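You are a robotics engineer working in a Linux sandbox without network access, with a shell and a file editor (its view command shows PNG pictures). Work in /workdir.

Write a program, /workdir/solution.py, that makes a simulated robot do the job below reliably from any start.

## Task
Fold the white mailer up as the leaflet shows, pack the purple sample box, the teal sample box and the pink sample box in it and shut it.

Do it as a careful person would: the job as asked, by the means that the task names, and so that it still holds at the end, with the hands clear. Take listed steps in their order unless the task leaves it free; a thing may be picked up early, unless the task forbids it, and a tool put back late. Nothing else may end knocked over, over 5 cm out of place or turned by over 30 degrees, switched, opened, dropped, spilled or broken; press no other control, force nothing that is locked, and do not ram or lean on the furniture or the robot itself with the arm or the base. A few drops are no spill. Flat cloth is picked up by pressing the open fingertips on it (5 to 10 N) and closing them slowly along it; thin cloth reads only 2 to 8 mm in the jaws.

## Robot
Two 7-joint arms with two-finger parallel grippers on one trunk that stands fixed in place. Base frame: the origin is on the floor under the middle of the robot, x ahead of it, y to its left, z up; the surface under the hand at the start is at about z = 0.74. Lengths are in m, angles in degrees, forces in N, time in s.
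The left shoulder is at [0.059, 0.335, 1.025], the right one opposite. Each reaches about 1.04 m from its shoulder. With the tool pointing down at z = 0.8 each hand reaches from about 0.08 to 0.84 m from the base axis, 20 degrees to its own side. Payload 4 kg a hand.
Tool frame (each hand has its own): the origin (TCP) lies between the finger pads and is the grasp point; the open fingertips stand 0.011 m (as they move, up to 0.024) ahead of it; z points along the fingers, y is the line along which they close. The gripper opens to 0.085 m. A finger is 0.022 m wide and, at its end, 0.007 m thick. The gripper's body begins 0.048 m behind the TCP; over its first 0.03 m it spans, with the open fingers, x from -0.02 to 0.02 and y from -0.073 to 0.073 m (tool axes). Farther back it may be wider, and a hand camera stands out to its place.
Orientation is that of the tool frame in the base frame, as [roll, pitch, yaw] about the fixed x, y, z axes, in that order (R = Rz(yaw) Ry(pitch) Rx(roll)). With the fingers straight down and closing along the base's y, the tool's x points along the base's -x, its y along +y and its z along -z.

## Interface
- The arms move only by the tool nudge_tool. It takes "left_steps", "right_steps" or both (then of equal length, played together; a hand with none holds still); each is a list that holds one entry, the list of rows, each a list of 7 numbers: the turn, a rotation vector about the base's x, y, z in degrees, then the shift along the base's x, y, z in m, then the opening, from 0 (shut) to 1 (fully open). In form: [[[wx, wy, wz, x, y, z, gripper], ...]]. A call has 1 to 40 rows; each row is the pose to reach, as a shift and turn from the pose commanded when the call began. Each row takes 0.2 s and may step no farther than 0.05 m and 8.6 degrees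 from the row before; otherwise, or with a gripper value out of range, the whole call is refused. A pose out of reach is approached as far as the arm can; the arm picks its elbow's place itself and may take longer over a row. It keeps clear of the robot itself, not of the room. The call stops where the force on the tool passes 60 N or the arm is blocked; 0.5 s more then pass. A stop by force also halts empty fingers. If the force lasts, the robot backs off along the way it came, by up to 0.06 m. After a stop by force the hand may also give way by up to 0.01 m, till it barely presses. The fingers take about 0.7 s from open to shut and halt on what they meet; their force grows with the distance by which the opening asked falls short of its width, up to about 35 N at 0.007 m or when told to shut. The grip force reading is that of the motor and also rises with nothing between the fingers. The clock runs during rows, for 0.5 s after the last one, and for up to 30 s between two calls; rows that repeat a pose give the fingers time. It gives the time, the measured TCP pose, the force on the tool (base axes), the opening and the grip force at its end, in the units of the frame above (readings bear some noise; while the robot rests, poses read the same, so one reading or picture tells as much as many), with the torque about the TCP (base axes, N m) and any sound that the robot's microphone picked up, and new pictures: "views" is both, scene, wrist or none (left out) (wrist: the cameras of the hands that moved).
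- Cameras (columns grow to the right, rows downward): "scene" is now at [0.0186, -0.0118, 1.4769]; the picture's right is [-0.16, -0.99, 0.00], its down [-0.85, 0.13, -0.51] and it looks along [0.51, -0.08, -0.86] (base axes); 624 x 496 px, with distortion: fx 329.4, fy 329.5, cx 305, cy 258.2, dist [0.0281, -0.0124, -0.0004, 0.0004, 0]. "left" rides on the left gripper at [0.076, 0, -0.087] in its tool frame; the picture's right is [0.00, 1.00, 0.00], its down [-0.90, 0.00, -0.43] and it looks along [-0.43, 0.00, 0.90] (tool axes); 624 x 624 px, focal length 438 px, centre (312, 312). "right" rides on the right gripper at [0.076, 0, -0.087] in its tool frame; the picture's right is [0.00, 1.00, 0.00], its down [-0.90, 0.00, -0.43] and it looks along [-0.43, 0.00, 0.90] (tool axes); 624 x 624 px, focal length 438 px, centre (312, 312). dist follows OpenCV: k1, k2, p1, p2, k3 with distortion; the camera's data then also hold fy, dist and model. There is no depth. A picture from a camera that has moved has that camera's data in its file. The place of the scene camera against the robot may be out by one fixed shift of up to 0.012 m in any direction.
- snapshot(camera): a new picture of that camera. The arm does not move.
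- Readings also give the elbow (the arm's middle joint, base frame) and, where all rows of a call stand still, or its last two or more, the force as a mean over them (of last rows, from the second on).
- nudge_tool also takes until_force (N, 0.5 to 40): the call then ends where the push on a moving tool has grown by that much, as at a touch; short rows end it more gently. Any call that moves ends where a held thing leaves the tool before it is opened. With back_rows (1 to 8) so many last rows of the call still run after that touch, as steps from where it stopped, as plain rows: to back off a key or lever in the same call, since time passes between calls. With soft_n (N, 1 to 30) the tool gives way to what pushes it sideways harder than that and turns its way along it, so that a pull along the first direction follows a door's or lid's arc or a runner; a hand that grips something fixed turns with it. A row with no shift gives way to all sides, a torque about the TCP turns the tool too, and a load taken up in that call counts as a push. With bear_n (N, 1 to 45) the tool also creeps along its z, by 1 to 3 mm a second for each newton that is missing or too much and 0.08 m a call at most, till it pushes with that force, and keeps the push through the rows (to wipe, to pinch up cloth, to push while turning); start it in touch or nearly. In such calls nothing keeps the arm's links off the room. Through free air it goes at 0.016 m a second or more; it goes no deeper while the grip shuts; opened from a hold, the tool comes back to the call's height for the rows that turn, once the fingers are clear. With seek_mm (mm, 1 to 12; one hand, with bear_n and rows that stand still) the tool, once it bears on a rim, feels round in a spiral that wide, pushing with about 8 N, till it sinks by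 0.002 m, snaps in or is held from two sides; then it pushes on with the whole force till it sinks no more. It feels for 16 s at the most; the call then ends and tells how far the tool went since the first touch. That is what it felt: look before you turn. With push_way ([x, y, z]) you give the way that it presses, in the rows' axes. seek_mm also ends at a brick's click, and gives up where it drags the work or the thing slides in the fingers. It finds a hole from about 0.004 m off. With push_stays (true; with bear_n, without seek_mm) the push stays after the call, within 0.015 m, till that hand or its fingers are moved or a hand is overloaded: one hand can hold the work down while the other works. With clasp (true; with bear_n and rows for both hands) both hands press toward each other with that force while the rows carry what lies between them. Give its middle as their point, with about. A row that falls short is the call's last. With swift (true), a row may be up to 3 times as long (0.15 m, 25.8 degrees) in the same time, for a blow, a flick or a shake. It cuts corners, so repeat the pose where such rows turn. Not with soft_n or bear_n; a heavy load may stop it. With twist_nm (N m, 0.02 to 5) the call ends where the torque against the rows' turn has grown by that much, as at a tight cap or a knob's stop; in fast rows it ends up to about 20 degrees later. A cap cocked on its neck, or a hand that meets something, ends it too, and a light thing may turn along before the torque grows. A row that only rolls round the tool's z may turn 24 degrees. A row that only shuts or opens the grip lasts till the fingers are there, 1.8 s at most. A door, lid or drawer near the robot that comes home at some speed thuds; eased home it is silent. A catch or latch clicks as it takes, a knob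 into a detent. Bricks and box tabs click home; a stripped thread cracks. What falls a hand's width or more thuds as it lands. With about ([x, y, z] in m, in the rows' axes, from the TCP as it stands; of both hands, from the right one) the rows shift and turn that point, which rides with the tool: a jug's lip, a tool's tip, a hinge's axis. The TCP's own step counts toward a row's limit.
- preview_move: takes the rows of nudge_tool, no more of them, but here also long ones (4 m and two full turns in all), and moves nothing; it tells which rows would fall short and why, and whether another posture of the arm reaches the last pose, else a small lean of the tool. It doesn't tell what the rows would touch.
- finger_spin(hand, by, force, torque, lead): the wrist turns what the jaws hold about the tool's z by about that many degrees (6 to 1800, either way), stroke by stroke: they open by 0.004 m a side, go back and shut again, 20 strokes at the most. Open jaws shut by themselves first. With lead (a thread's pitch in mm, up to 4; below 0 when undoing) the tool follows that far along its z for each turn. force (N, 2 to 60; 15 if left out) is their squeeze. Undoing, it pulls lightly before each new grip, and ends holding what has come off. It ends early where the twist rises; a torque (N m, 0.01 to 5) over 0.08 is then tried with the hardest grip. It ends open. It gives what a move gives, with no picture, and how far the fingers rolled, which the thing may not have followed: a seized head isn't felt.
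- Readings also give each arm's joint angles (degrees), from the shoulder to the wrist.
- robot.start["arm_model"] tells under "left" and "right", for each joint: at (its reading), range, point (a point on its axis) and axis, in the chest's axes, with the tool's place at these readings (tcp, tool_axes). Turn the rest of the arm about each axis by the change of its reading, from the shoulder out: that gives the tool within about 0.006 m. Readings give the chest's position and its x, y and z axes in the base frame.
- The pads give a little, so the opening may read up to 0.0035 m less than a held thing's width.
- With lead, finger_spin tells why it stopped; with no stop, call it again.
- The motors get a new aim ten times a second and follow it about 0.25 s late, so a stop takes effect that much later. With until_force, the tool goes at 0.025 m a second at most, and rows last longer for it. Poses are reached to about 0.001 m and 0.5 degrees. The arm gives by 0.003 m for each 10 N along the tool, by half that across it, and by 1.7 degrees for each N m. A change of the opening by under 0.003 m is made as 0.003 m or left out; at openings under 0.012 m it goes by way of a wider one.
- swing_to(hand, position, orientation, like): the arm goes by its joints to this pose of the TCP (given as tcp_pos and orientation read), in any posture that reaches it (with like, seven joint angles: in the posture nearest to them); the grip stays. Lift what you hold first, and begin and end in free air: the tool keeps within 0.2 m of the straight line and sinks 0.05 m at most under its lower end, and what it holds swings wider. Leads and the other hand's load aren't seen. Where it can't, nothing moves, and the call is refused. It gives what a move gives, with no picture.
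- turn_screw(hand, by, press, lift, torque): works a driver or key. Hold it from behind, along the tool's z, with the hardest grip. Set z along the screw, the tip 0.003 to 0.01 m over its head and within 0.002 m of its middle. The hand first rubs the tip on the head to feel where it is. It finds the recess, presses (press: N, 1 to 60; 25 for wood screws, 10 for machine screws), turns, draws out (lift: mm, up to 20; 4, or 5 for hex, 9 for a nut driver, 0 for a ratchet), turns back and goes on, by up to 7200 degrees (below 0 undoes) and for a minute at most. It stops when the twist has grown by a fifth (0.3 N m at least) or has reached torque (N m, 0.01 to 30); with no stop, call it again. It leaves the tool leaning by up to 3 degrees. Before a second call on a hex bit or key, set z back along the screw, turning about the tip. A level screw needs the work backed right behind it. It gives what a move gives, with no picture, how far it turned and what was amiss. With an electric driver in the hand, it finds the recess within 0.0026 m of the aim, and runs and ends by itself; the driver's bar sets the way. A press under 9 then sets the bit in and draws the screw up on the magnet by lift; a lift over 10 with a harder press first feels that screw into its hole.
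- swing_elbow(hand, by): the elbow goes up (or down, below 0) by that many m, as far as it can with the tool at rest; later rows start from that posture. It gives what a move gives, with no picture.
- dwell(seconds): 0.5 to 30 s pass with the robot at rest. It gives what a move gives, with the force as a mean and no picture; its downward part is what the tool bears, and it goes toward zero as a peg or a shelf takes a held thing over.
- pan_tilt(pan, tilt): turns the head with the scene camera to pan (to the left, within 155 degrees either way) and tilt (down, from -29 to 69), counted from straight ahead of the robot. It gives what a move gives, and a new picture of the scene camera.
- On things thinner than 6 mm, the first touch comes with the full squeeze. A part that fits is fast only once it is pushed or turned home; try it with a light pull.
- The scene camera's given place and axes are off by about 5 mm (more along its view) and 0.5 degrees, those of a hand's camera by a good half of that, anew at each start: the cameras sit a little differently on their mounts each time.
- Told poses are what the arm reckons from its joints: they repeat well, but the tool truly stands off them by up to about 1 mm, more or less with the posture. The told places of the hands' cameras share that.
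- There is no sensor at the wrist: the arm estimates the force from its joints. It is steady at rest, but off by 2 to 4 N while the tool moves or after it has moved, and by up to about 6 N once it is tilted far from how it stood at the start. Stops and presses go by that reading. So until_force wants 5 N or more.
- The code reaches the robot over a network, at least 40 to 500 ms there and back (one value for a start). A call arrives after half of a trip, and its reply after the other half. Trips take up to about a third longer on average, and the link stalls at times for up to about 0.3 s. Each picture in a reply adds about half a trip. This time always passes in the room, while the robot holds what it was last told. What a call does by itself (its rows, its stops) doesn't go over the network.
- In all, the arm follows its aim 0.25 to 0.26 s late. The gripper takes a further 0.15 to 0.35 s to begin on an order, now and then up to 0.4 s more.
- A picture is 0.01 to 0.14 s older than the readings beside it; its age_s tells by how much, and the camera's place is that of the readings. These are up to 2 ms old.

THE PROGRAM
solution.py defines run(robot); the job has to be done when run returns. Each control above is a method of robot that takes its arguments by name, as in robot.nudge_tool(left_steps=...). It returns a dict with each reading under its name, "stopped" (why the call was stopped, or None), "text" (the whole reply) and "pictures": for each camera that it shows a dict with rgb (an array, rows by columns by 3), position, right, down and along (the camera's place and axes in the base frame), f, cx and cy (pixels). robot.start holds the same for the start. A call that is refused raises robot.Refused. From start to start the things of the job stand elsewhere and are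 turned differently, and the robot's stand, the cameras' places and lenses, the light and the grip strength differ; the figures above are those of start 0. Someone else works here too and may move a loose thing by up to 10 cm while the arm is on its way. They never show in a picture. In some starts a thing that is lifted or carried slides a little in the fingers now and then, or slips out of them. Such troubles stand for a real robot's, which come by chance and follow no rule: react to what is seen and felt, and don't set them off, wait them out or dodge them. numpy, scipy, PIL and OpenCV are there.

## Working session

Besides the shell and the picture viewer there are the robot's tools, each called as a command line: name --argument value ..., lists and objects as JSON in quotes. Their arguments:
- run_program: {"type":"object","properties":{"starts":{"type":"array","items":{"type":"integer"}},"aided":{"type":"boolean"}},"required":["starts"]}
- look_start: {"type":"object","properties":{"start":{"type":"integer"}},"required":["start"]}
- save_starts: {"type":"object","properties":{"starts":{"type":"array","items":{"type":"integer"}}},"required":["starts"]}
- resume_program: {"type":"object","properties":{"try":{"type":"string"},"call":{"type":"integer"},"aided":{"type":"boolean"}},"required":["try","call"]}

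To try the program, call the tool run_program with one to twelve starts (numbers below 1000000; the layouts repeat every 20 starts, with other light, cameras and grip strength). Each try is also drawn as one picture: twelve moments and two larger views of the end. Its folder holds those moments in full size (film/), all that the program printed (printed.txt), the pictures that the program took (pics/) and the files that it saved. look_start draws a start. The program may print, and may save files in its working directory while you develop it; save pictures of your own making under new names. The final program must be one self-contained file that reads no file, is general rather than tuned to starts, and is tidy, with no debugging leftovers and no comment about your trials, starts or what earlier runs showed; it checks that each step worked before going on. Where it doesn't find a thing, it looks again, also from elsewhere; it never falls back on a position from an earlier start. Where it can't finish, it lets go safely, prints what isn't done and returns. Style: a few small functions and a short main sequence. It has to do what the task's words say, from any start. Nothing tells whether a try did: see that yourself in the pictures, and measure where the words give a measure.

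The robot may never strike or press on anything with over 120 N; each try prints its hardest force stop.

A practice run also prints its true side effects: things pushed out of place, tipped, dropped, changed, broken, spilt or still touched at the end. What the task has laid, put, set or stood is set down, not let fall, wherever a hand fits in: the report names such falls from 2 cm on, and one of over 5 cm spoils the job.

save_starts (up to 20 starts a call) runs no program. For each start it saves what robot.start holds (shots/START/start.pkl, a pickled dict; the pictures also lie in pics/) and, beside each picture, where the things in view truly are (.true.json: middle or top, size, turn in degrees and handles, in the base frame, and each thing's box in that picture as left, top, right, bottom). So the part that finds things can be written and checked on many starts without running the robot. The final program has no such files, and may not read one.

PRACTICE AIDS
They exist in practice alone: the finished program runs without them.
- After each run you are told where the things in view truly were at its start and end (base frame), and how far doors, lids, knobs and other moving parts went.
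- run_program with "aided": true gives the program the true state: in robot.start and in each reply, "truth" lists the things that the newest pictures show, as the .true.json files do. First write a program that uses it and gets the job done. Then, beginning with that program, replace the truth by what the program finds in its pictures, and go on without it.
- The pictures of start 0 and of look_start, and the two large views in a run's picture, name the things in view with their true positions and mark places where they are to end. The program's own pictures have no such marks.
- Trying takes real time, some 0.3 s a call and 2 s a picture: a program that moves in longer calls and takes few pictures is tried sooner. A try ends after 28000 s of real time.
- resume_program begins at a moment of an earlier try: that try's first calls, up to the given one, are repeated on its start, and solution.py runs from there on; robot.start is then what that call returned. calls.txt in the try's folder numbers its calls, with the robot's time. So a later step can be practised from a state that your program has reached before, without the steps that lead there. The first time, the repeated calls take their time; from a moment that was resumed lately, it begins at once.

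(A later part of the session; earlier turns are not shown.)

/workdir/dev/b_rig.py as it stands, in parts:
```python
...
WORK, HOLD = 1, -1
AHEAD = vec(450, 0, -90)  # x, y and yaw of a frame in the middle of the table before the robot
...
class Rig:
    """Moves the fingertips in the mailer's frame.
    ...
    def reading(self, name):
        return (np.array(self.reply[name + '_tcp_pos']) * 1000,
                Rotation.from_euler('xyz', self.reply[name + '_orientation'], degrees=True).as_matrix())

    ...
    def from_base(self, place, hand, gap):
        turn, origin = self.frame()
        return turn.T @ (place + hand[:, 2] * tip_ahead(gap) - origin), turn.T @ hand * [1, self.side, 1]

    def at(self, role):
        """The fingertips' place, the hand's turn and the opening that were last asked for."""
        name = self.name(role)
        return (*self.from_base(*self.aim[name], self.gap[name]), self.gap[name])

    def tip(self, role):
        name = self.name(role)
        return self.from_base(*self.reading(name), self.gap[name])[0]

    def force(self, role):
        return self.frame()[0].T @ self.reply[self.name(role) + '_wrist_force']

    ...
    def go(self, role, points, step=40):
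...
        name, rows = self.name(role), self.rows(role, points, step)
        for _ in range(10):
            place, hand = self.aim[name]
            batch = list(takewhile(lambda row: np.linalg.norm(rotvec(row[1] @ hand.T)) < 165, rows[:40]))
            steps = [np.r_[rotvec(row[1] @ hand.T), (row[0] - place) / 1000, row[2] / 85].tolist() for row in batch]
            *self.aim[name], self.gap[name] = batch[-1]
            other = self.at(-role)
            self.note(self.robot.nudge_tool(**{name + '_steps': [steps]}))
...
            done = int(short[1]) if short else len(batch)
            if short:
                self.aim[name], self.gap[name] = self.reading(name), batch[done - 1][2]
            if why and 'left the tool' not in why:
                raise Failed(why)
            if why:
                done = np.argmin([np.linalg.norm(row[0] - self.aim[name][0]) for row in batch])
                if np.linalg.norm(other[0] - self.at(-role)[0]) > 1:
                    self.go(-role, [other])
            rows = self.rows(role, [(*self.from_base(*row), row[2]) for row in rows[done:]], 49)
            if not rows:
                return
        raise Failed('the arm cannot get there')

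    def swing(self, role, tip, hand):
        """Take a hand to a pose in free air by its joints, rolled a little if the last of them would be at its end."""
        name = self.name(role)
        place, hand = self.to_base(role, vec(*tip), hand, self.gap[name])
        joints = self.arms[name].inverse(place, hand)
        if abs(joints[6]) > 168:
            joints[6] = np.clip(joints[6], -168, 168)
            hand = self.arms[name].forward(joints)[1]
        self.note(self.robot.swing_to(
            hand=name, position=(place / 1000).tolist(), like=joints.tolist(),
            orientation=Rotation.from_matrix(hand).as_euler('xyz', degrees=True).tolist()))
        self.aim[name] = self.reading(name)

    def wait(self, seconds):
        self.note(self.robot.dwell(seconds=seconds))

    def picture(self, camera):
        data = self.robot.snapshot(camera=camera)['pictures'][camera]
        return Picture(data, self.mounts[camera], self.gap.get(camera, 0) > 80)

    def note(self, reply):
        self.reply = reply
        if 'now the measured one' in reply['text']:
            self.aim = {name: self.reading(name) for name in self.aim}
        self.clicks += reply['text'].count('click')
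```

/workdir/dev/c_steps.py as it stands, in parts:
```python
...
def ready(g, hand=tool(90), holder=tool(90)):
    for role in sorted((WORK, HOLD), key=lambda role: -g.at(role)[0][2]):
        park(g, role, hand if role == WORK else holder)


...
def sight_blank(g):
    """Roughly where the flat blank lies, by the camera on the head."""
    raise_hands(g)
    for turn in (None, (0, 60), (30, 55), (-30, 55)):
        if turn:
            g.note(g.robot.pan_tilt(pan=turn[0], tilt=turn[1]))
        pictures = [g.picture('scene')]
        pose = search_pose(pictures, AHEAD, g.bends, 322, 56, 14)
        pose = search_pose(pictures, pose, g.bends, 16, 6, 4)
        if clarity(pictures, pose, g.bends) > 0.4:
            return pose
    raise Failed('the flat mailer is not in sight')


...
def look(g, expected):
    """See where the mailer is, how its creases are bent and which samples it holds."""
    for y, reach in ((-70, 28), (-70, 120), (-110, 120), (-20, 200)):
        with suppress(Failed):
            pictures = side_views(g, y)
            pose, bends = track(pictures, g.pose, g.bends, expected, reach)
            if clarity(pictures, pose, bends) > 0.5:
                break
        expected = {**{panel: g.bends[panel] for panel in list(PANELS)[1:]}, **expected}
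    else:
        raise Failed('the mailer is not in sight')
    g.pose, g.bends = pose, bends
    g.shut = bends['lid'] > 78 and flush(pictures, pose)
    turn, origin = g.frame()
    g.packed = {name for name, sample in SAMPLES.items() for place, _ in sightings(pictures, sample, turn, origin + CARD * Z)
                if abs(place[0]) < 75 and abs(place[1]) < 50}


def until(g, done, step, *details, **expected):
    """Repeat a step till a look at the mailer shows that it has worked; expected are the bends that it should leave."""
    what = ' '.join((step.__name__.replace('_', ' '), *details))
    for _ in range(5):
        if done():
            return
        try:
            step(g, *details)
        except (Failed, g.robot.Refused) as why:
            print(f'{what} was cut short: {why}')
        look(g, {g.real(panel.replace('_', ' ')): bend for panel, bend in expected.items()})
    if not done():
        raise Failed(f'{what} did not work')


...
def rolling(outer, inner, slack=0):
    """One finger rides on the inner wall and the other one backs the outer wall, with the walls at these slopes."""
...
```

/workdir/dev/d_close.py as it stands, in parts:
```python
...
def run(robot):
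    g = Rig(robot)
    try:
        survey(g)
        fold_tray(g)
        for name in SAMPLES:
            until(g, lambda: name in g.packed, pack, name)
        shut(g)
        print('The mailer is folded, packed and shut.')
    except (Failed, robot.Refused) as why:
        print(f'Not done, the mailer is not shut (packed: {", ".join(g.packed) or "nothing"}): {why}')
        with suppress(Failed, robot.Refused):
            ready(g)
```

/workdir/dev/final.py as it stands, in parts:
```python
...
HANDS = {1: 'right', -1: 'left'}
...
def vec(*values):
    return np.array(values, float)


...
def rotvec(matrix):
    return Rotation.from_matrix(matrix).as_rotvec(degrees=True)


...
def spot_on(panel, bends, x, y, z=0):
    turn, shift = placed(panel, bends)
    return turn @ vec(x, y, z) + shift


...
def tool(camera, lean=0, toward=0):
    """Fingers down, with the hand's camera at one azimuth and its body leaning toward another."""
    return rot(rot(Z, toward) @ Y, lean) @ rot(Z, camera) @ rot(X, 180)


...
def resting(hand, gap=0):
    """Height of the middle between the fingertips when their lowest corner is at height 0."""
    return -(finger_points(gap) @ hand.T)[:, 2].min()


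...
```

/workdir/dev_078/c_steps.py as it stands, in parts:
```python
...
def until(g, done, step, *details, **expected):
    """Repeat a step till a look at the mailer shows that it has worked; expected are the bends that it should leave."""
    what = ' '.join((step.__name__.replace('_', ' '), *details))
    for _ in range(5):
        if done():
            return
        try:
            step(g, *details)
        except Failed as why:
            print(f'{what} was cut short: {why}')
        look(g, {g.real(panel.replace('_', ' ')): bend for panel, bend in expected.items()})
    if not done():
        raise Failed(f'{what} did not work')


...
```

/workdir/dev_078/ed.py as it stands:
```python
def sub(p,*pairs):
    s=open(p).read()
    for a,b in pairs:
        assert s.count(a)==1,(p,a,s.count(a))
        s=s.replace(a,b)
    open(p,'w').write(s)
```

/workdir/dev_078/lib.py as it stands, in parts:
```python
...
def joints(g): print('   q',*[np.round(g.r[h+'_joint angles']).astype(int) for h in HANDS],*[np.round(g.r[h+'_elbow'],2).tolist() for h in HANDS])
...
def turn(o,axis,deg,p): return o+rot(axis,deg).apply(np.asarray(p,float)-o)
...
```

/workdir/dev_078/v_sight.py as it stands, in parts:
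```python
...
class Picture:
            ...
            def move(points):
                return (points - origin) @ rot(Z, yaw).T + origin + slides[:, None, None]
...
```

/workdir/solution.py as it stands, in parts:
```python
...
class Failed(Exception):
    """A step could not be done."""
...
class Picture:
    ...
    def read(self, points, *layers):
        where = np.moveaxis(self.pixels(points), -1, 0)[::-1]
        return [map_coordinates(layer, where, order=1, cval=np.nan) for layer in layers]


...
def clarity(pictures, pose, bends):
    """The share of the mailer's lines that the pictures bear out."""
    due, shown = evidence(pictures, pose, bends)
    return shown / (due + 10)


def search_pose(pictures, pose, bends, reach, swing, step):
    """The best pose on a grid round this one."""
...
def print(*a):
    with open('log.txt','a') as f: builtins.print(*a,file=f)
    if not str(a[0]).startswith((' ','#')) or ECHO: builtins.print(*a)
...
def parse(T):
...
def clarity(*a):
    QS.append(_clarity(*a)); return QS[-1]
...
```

```bash
cd /workdir; grep -l "not between the fingers\|sits badly" runs/*/log.txt runs/*/printed.txt 2>/dev/null; awk '/pack_purple/,/pack_pink/' runs/078_start48/log.txt | cut -c1-170; awk '$1>=395 && $1<=420' runs/078_start48/moves.txt | cut -c1-140; grep -h "LEFT" runs/07[4-8]*/log.txt runs/082*/log.txt | awk '$2>360' | head -30
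```

```text
runs/075_start32/log.txt
runs/078_start48/log.txt
runs/075_start32/printed.txt
runs/078_start48/printed.txt
## pack_purple-1 392 1020s cpu1 q0.75 [334.6 -71.4 -78.2]  pu  
    seen 400 (array([151.9, 285.2,  -0. ]), 128)
    seen 400 (array([151.9, 285.2,  -0. ]), 128)
    seen 407 (array([152.3, 285.4,  -0. ]), 128)
    seen 409 (array([152.4, 285.5,  -0. ]), 38)
    seen 411 (array([152.1, 285.7,  -0. ]), 128)
    in hand 413 [-0.   2.7  1.7]
   ! 415 swing_to stopped (left hand): LEFT; RESET
pack teal was cut short: it is not between the fingers
## pack_teal-1 423 1077s cpu1 q0.75 [334.6 -71.6 -78.3]  pu  
    seen 431 (array([233.6, 256.3,  -0. ]), 56)
    seen 431 (array([233.6, 256.3,  -0. ]), 56)
    seen 438 (array([234.2, 256. ,  -0. ]), 146)
    seen 440 (array([185.1, 270.6,  -0. ]), 56)
pack teal was cut short: it has moved
## pack_teal-1 448 1135s cpu1 q0.75 [334.7 -71.5 -78.2]  pu  
    seen 456 (array([157.7, 277.7,  -0. ]), 56)
    seen 456 (array([157.7, 277.7,  -0. ]), 56)
    seen 463 (array([158.8, 277.8,  -0. ]), 146)
    seen 465 (array([158.9, 277.7,  -0. ]), 146)
    seen 467 (array([158.9, 278.1,  -0. ]), 57)
    in hand 469 [-0.   0.4  2.7]
    in hand 473 [-0.  -0.1  2.8]
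## pack_teal-1 491 1214s cpu1 q0.75 [334.5 -71.9 -78.2]  pute  
    seen 499 (array([-161.6,  264.3,    0. ]), 6)
    seen 499 (array([161.6, 264.3,   0. ]), -6)
    seen 506 (array([160.8, 264.7,  -0. ]), 172)
    seen 508 (array([161. , 264.2,  -0. ]), 173)
    seen 510 (array([161.3, 263.9,  -0. ]), -7)
    in hand 512 [-0.   0.5  0.1]
    in hand 516 [ 0.   0.8 -0.2]
## pack_pink1 534 1309s cpu1 q0.75 [334.7 -71.4 -78.1]  pipute  
406 [1054] take:6 L p[155.4 280.5 155.6] e[ 0.5 -0.8  0.6] F[ 1.5  0.4 -1.3] g85
408 [1055] take:6 L p[156.4 281.2  65.3] e[ 1.  -0.3  0.3] F[ 1.  -1.  -1.3] g85
410 [1057] take:6 L p[155.7 280.6  25.1] e[ 0.2 -0.9  0.1] F[ 0.9 -0.9 -1.2] g85
412 [1059] take:11 L p[155.3 280.3   5. ] e[ 0.1 -1.5  0. ] F[ 0.6 -1.  -1.3] g49
414 [1061] carry:7 L p[249.6 280.7 150.6] e[-0.4 -1.1  0.6] F[-0.7  0.2  0.1] g48
   ! 383 swing_to heard: thud | stopped (left hand): LEFT; RESET
   ! 550 nudge_tool stopped in row 2 (left hand): LEFT; RESET
   ! 551 nudge_tool stopped in row 2 (right hand): LEFT; RESET
   ! 601 nudge_tool stopped in row 2 (right hand): LEFT; RESET
   ! 415 swing_to stopped (left hand): LEFT; RESET
   ! 585 nudge_tool stopped in row 2 (left hand): LEFT; RESET
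   ! 519 nudge_tool stopped in row 1 (right hand): LEFT; RESET
```

```bash
cd /workdir; mkdir -p dev_082; cp dev/*.py dev_082/; python3 - <<'EOF'
exec(open('dev/ed.py').read())
sub('dev/b_rig.py',
("self.note(self.robot.nudge_tool(**{name + '_steps': [steps]}))","self.call('nudge_tool', **{name + '_steps': [steps]})"),
("""        self.note(self.robot.swing_to(
            hand=name, position=(place / 1000).tolist(), like=joints.tolist(),
            orientation=Rotation.from_matrix(hand).as_euler('xyz', degrees=True).tolist()))
""","""        self.call('swing_to', hand=name, position=(place / 1000).tolist(), like=joints.tolist(),
                  orientation=Rotation.from_matrix(hand).as_euler('xyz', degrees=True).tolist())
"""),
("self.note(self.robot.dwell(seconds=seconds))","self.call('dwell', seconds=seconds)"),
("""    def note(self, reply):
        self.reply = reply
        if 'now the measured one' in reply['text']:
            self.aim = {name: self.reading(name) for name in self.aim}
        self.clicks += reply['text'].count('click')
""","""    def call(self, control, **arguments):
        \"\"\"Use a control of the robot, and take note of what it reports.\"\"\"
        try:
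            self.reply = getattr(self.robot, control)(**arguments)
        except self.robot.Refused as why:
            raise Failed(why) from why
        if 'now the measured one' in self.reply['text']:
            self.aim = {name: self.reading(name) for name in self.aim}
        self.clicks += self.reply['text'].count('click')
"""))
sub('dev/c_steps.py',
("""            g.note(g.robot.pan_tilt(pan=turn[0], tilt=turn[1]))
        pictures = [g.picture('scene')]
        pose = search_pose(pictures, AHEAD, g.bends, 322, 56, 14)
        pose = search_pose(pictures, pose, g.bends, 16, 6, 4)
        if clarity(pictures, pose, g.bends) > 0.4:
            return pose
""","""            g.call('pan_tilt', pan=turn[0], tilt=turn[1])
        with suppress(Failed):
            pictures = [g.picture('scene')]
            pose = search_pose(pictures, AHEAD, g.bends, 322, 56, 14)
            pose = search_pose(pictures, pose, g.bends, 16, 6, 4)
            if clarity(pictures, pose, g.bends) > 0.4:
                return pose
"""),
("        except (Failed, g.robot.Refused) as why:","        except Failed as why:"))
sub('dev/d_close.py',
("    except (Failed, robot.Refused) as why:","    except Failed as why:"),
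("with suppress(Failed, robot.Refused):","with suppress(Failed):"))
EOF
dev/mk final; python3 - <<'EOF'
import ast,collections
src=open('/workdir/solution.py').read(); t=ast.parse(src)
names=collections.Counter(n.id for n in ast.walk(t) if isinstance(n,ast.Name) and isinstance(n.ctx,ast.Load))+collections.Counter(n.attr for n in ast.walk(t) if isinstance(n,ast.Attribute))
for n in ast.walk(t):
    if isinstance(n,(ast.FunctionDef,ast.ClassDef)) and not names[n.name] and n.name not in('run','__init__'): print('unused',n.name)
    if isinstance(n,ast.FunctionDef):
        used={m.id for m in ast.walk(n) if isinstance(m,ast.Name) and isinstance(m.ctx,ast.Load)}
        for a in n.args.args:
            if a.arg not in used: print('unused arg',n.name,a.arg)
        for m in ast.walk(n):
            if isinstance(m,ast.Name) and isinstance(m.ctx,ast.Store) and m.id not in used and m.id!='_': print('unused var',n.name,m.id)
        if n.end_lineno-n.lineno>21: print('long',n.name,n.end_lineno-n.lineno)
    if isinstance(n,(ast.Import,ast.ImportFrom)):
        for a in n.names:
            if not names[a.asname or a.name]: print('unused import',a.name)
for n in t.body:
    if isinstance(n,ast.Assign):
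        for m in ast.walk(n.targets[0]):
            if isinstance(m,ast.Name) and not names[m.id]: print('unused const',m.id)
print([ (i+1,len(l)) for i,l in enumerate(src.split('\n')) if len(l)>125], len(src.split('\n')))
EOF
```

```text
unused var search_pose score
unused var search_pose score
long go 23
[(356, 135), (430, 129), (480, 130), (496, 132), (793, 126), (924, 138)] 1216
```

```bash
cd /workdir; for n in 356 430 480 496 793 924; do sed -n "${n}p" solution.py; done; sed -n '/def go(self/,/def swing/p' solution.py; sed -n '/^def fold_tray/,/^# ---.*packing/p' solution.py
```

```text
        return flat * (1 + square * (k1 + k2 * square)) * (lens['f'], lens.get('fy', lens['f'])) + (lens['cx'] - 0.5, lens['cy'] - 0.5)
    white, green = picture.read(move(rims[2] + np.array([-1, 1])[:, None, None] * slack * rims[3]), picture.white, picture.green)
    for (panels, spots, places, across), layer, order, least in zip(lines, (picture.brown, picture.white), (2, 1), (0.004, 0.02)):
    sides = [side for side in HANDS.values() if bends[side + ' outer'] > 84 and bends[side + ' top'] + bends[side + ' inner'] > 165]
        return spot_on('tuck', {'back': bend}, 85 + off, 243) + Z * (resting(hand) - np.interp(bend, [0, 8, 70], [2.5, 1, 5]))
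    g.go(WORK, [(tip + vec(15, 0, 40), hand, gap), tip + 5 * X, rolling(50, 140, 35), rolling(55, 160, 25), rolling(58, 170, 8)], step=12)
    def go(self, role, points, step=40):
        """Move a hand along a path, by at most step a row, and go on where a call ends early for a harmless reason."""
        name, rows = self.name(role), self.rows(role, points, step)
        for _ in range(10):
            place, hand = self.aim[name]
            batch = list(takewhile(lambda row: np.linalg.norm(rotvec(row[1] @ hand.T)) < 165, rows[:40]))
            steps = [np.r_[rotvec(row[1] @ hand.T), (row[0] - place) / 1000, row[2] / 85].tolist() for row in batch]
            *self.aim[name], self.gap[name] = batch[-1]
            other = self.at(-role)
            self.call('nudge_tool', **{name + '_steps': [steps]})
            why, short = self.reply['stopped'], re.search(r'as far as the arm can: row (\d+)', self.reply['text'])
            done = int(short[1]) if short else len(batch)
            if short:
                self.aim[name], self.gap[name] = self.reading(name), batch[done - 1][2]
            if why and 'left the tool' not in why:
                raise Failed(why)
            if why:
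                done = np.argmin([np.linalg.norm(row[0] - self.aim[name][0]) for row in batch])
                if np.linalg.norm(other[0] - self.at(-role)[0]) > 1:
                    self.go(-role, [other])
            rows = self.rows(role, [(*self.from_base(*row), row[2]) for row in rows[done:]], 49)
            if not rows:
                return
        raise Failed('the arm cannot get there')

    def swing(self, role, tip, hand):
def fold_tray(g):
    g.side = far = -nearer_side(g, 40, -120)
    until(g, lambda: room(g) > 183, make_room)
    until(g, lambda: g.bend('front') > 40, raise_front, front=53)
    until(g, lambda: g.bend('front') > 84.5, push_front, front=87)
    g.side = near = nearer_side(g, 250, 245)
    until(g, lambda: g.bend('back') > 25, lift_back, back=38)
    until(g, lambda: g.bend('back') > 64, push_back, back=77)
    for g.side in (-near, near):
        until(g, lambda: min(map(g.bend, EARS)) > 76, fold_ears, right_back_ear=88, right_front_ear=88, back=60, front=81)
    until(g, lambda: g.bend('back') > 72, right_back, back=77)
    g.side = far
    until(g, lambda: g.bend('front') > 83, right_front, front=86)
    for g.side in (1, -1):
        until(g, lambda: g.bend('right outer') > 40, raise_side, right_outer=50, right_inner=29)
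        g.clicks, g.seated = 0, False
        until(g, lambda: g.clicks and g.seated and g.bend('right outer') > 84, roll_side,
              right_outer=90, right_top=93, right_inner=86, front=89, back=88, right_front_ear=90, right_back_ear=90)


# ---------------------------------------------------------------- packing
```

```bash
cd /workdir; python3 - <<'EOF'
exec(open('dev/ed.py').read())
src=open('dev/b_rig.py').read()
a=src.index('    def go(self'); b=src.index('    def swing(self')
new='''    def play(self, role, rows):
        """Send as many of these rows as one call takes; gives how many of them are dealt with."""
        name, other = self.name(role), self.at(-role)
        place, hand = self.aim[name]
        rows = list(takewhile(lambda row: np.linalg.norm(rotvec(row[1] @ hand.T)) < 165, rows[:40]))
        steps = [np.r_[rotvec(row[1] @ hand.T), (row[0] - place) / 1000, row[2] / 85].tolist() for row in rows]
        *self.aim[name], self.gap[name] = rows[-1]
        self.call('nudge_tool', **{name + '_steps': [steps]})
        why, short = self.reply['stopped'], re.search(r'as far as the arm can: row (\\d+)', self.reply['text'])
        if short:
            self.aim[name], self.gap[name] = self.reading(name), rows[int(short[1]) - 1][2]
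        if not why:
            return int(short[1]) if short else len(rows)
        if 'left the tool' not in why:
            raise Failed(why)
        if np.linalg.norm(other[0] - self.at(-role)[0]) > 1:
            self.go(-role, [other])
        return np.argmin([np.linalg.norm(row[0] - self.aim[name][0]) for row in rows])

    def go(self, role, points, step=40):
        """Move a hand along a path, by at most step a row, and carry on where a call ends early."""
        rows = self.rows(role, points, step)
        for _ in range(10):
            done = self.play(role, rows)
            rows = self.rows(role, [(*self.from_base(*row), row[2]) for row in rows[done:]], 49)
            if not rows:
                return
        raise Failed('the arm cannot get there')

'''
open('dev/b_rig.py','w').write(src[:a]+new+src[b:])
sub('dev/v_sight.py',
("""        return flat * (1 + square * (k1 + k2 * square)) * (lens['f'], lens.get('fy', lens['f'])) + (lens['cx'] - 0.5, lens['cy'] - 0.5)
""","""        focus, middle = (lens['f'], lens.get('fy', lens['f'])), (lens['cx'] - 0.5, lens['cy'] - 0.5)
        return flat * (1 + square * (k1 + k2 * square)) * focus + middle
"""),
("""    white, green = picture.read(move(rims[2] + np.array([-1, 1])[:, None, None] * slack * rims[3]), picture.white, picture.green)
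""","""    sides = np.array([-1, 1])[:, None, None] * slack
    white, green = picture.read(move(rims[2] + sides * rims[3]), picture.white, picture.green)
"""),
("""    for (panels, spots, places, across), layer, order, least in zip(lines, (picture.brown, picture.white), (2, 1), (0.004, 0.02)):
""","""    kinds = (picture.brown, 2, 0.004), (picture.white, 1, 0.02)
    for (panels, spots, places, across), (layer, order, least) in zip(lines, kinds):
"""),
("""    sides = [side for side in HANDS.values() if bends[side + ' outer'] > 84 and bends[side + ' top'] + bends[side + ' inner'] > 165]
""","""    sides = [side for side in HANDS.values()
             if bends[side + ' outer'] > 84 and bends[side + ' top'] + bends[side + ' inner'] > 165]
"""))
sub('dev/c_steps.py',
("""        return spot_on('tuck', {'back': bend}, 85 + off, 243) + Z * (resting(hand) - np.interp(bend, [0, 8, 70], [2.5, 1, 5]))
""","""        below = np.interp(bend, [0, 8, 70], [2.5, 1, 5])
        return spot_on('tuck', {'back': bend}, 85 + off, 243) + Z * (resting(hand) - below)
"""),
("""    g.go(WORK, [(tip + vec(15, 0, 40), hand, gap), tip + 5 * X, rolling(50, 140, 35), rolling(55, 160, 25), rolling(58, 170, 8)], step=12)
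""","""    closing = [rolling(50, 140, 35), rolling(55, 160, 25), rolling(58, 170, 8)]
    g.go(WORK, [(tip + vec(15, 0, 40), hand, gap), tip + 5 * X] + closing, step=12)
"""))
EOF
cat > dev/t1.py <<'EOF'

def run(robot):
    g=Rig(robot); g.side=1
    g.aim={n:g.reading(n) for n in g.aim}; g.gap={'left':85,'right':0}
    def P(t): print('P',t,g.robot.n,g.tip(WORK),g.at(WORK)[0],g.force(WORK))
    P('start')
    g.go(WORK,[[30,-140,0],[30,-140,-1],[30,-135,4],[30,-140,20]],step=5); P('round')
    try: g.go(WORK,[[30,-145,5],[30,-150,-80]],step=4)
    except Failed as why: print('F',why)
    P('blocked')
    g.go(WORK,[[30,-140,60]]); P('up')
    try: g.swing(WORK,[1500,0,200],tool(90))
    except Failed as why: print('F',why)
    ready(g); P('parked')
EOF
dev/res 078_start58 survey; dev/mk dev/t1.py
```

```text
survey 33
```

resume_program --try "078_start58" --call 41

```text
start 58: the program ran to its end; ended at 164 s after 19 calls; force stops 0; side effects: none; picture: runs/083_start58/film.png
truly, at the start (base frame, m): white mailer middle [0.312, 0.056, 0.741], turned -94.0 degrees; purple sample box middle [0.479, 0.264, 0.748], turned 115.0 degrees; white mailer inside top [0.316, 0.056, 0.743], turned -94.0 degrees; teal sample box middle [0.616, 0.3, 0.748], turned -155.0 degrees; pink sample box middle [0.539, -0.146, 0.748], turned -22.0 degrees; white mailer right lid wing middle [0.479, -0.057, 0.741], turned to 0.0 degrees (shut 90.0, open 0.0); pinch roller middle [0.58, 0.48, 0.751], turned -90.0 degrees; white mailer left lid wing middle [0.493, 0.143, 0.741], turned to 0.0 degrees (shut 90.0, open 0.0); white mailer left back ear middle [0.406, 0.16, 0.741], turned to 0.0 degrees (shut 90.0, open 0.0); white mailer left inner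 wall middle [0.325, 0.245, 0.741], turned to 0.0 degrees (shut 90.0, open 0.0); roller bush middle [0.5, 0.52, 0.745], turned -90.0 degrees; white mailer tuck flap middle [0.568, 0.038, 0.741], turned to -0.0 degrees (shut 90.0, open 0.0); white mailer right back ear middle [0.39, -0.06, 0.741], turned to 0.0 degrees (shut 90.0, open 0.0); white mailer lid middle [0.486, 0.043, 0.741], turned to -0.0 degrees (shut 90.0, open 0.0); white mailer left wall top middle [0.323, 0.211, 0.741], turned to 0.0 degrees (shut 90.0, open 0.0); post cap middle [0.655, 0.465, 0.748], turned 90.0 degrees
truly, at the end (base frame, m): white mailer middle [0.311, 0.058, 0.741], turned -94.0 degrees; purple sample box middle [0.479, 0.264, 0.748], turned 115.0 degrees; white mailer inside top [0.315, 0.057, 0.743], turned -94.0 degrees; teal sample box middle [0.616, 0.3, 0.748], turned -155.0 degrees; pink sample box middle [0.539, -0.146, 0.748], turned -22.0 degrees; white mailer left inner wall middle [0.324, 0.246, 0.742], turned to -0.0 degrees (shut 90.0, open 0.0); white mailer right inner wall middle [0.297, -0.131, 0.742], turned to -0.0 degrees (shut 90.0, open 0.0); white mailer left wall top middle [0.321, 0.212, 0.742], turned to -0.0 degrees (shut 90.0, open 0.0); white mailer right wall top middle [0.3, -0.097, 0.742], turned to -0.0 degrees (shut 90.0, open 0.0); white mailer left outer wall middle [0.319, 0.177, 0.742], turned to 0.0 degrees (shut 90.0, open 0.0); white mailer right outer wall middle [0.302, -0.062, 0.742], turned to 0.0 degrees (shut 90.0, open 0.0); white mailer right front ear middle [0.216, -0.046, 0.742], turned to -0.0 degrees (shut 90.0, open 0.0); white mailer left front ear middle [0.232, 0.173, 0.742], turned to 0.0 degrees (shut 90.0, open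 0.0); white mailer left back ear middle [0.405, 0.161, 0.742], turned to 0.1 degrees (shut 90.0, open 0.0); white mailer right back ear middle [0.389, -0.058, 0.742], turned to 0.1 degrees (shut 90.0, open 0.0); white mailer left lid wing middle [0.492, 0.145, 0.742], turned to 0.2 degrees (shut 90.0, open 0.0)
truly, parts that move: white mailer right lid wing turns from 90 (shut) to 0 (open) degrees: 0 at the start, 0 to 0.1 on the way, 0.1 at the end; white mailer left lid wing turns from 90 (shut) to 0 (open) degrees: 0 at the start, 0 to 0.2 on the way, 0.2 at the end; white mailer left back ear turns from 90 (shut) to 0 (open) degrees: 0 at the start, 0 to 0.1 on the way, 0.1 at the end; white mailer left inner wall turns from 90 (shut) to 0 (open) degrees: 0 at the start, 0 to 0 on the way, -0 at the end; white mailer tuck flap turns from 90 (shut) to 0 (open) degrees: -0 at the start, -0 to -0 on the way, -0 at the end; white mailer right back ear turns from 90 (shut) to 0 (open) degrees: 0 at the start, 0 to 0.1 on the way, 0.1 at the end; white mailer lid turns from 90 (shut) to 0 (open) degrees: -0 at the start, -0 to 0.1 on the way, 0.1 at the end; white mailer left wall top turns from 90 (shut) to 0 (open) degrees: 0 at the start, 0 to 0 on the way, -0 at the end
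P start 33 [  29.9 -136.6    7.6] [  29.9 -136.6    7.6] [-0.7 -1.4 -1. ]
P round 36 [  30.  -140.5   19.4] [  30. -140.   20.] [-0.  -1.3 -1.2]
F the arm cannot get there
P blocked 46 [  30.  -145.8    4.2] [  30.  -145.8    4.2] [-0.2 -0.7 -1.9]
P up 47 [  30.7 -139.8   60.2] [  30. -140.   60.] [-0.6 -0.8 -0.9]
F it found no way there; nothing moved
P parked 51 [239.8  -9.3 229.8] [240.1  -9.9 230.1] [ 0.9 -2.3 -0.1]
```

```bash
cd /workdir; echo 'STATE=""' > dev/state.py; dev/mk final; mkdir -p dev_084; cp dev/*.py dev_084/; md5sum solution.py; grep -n "open(\|pickle\|truth\|print(" solution.py
```

```text
d60be6967c6f2265f50d39da769c47a3  solution.py
732:            print(f'{what} was cut short: {why}')
1221:        print('The mailer is folded, packed and shut.')
1223:        print(f'Not done, the mailer is not shut (packed: {", ".join(g.packed) or "nothing"}): {why}')
```

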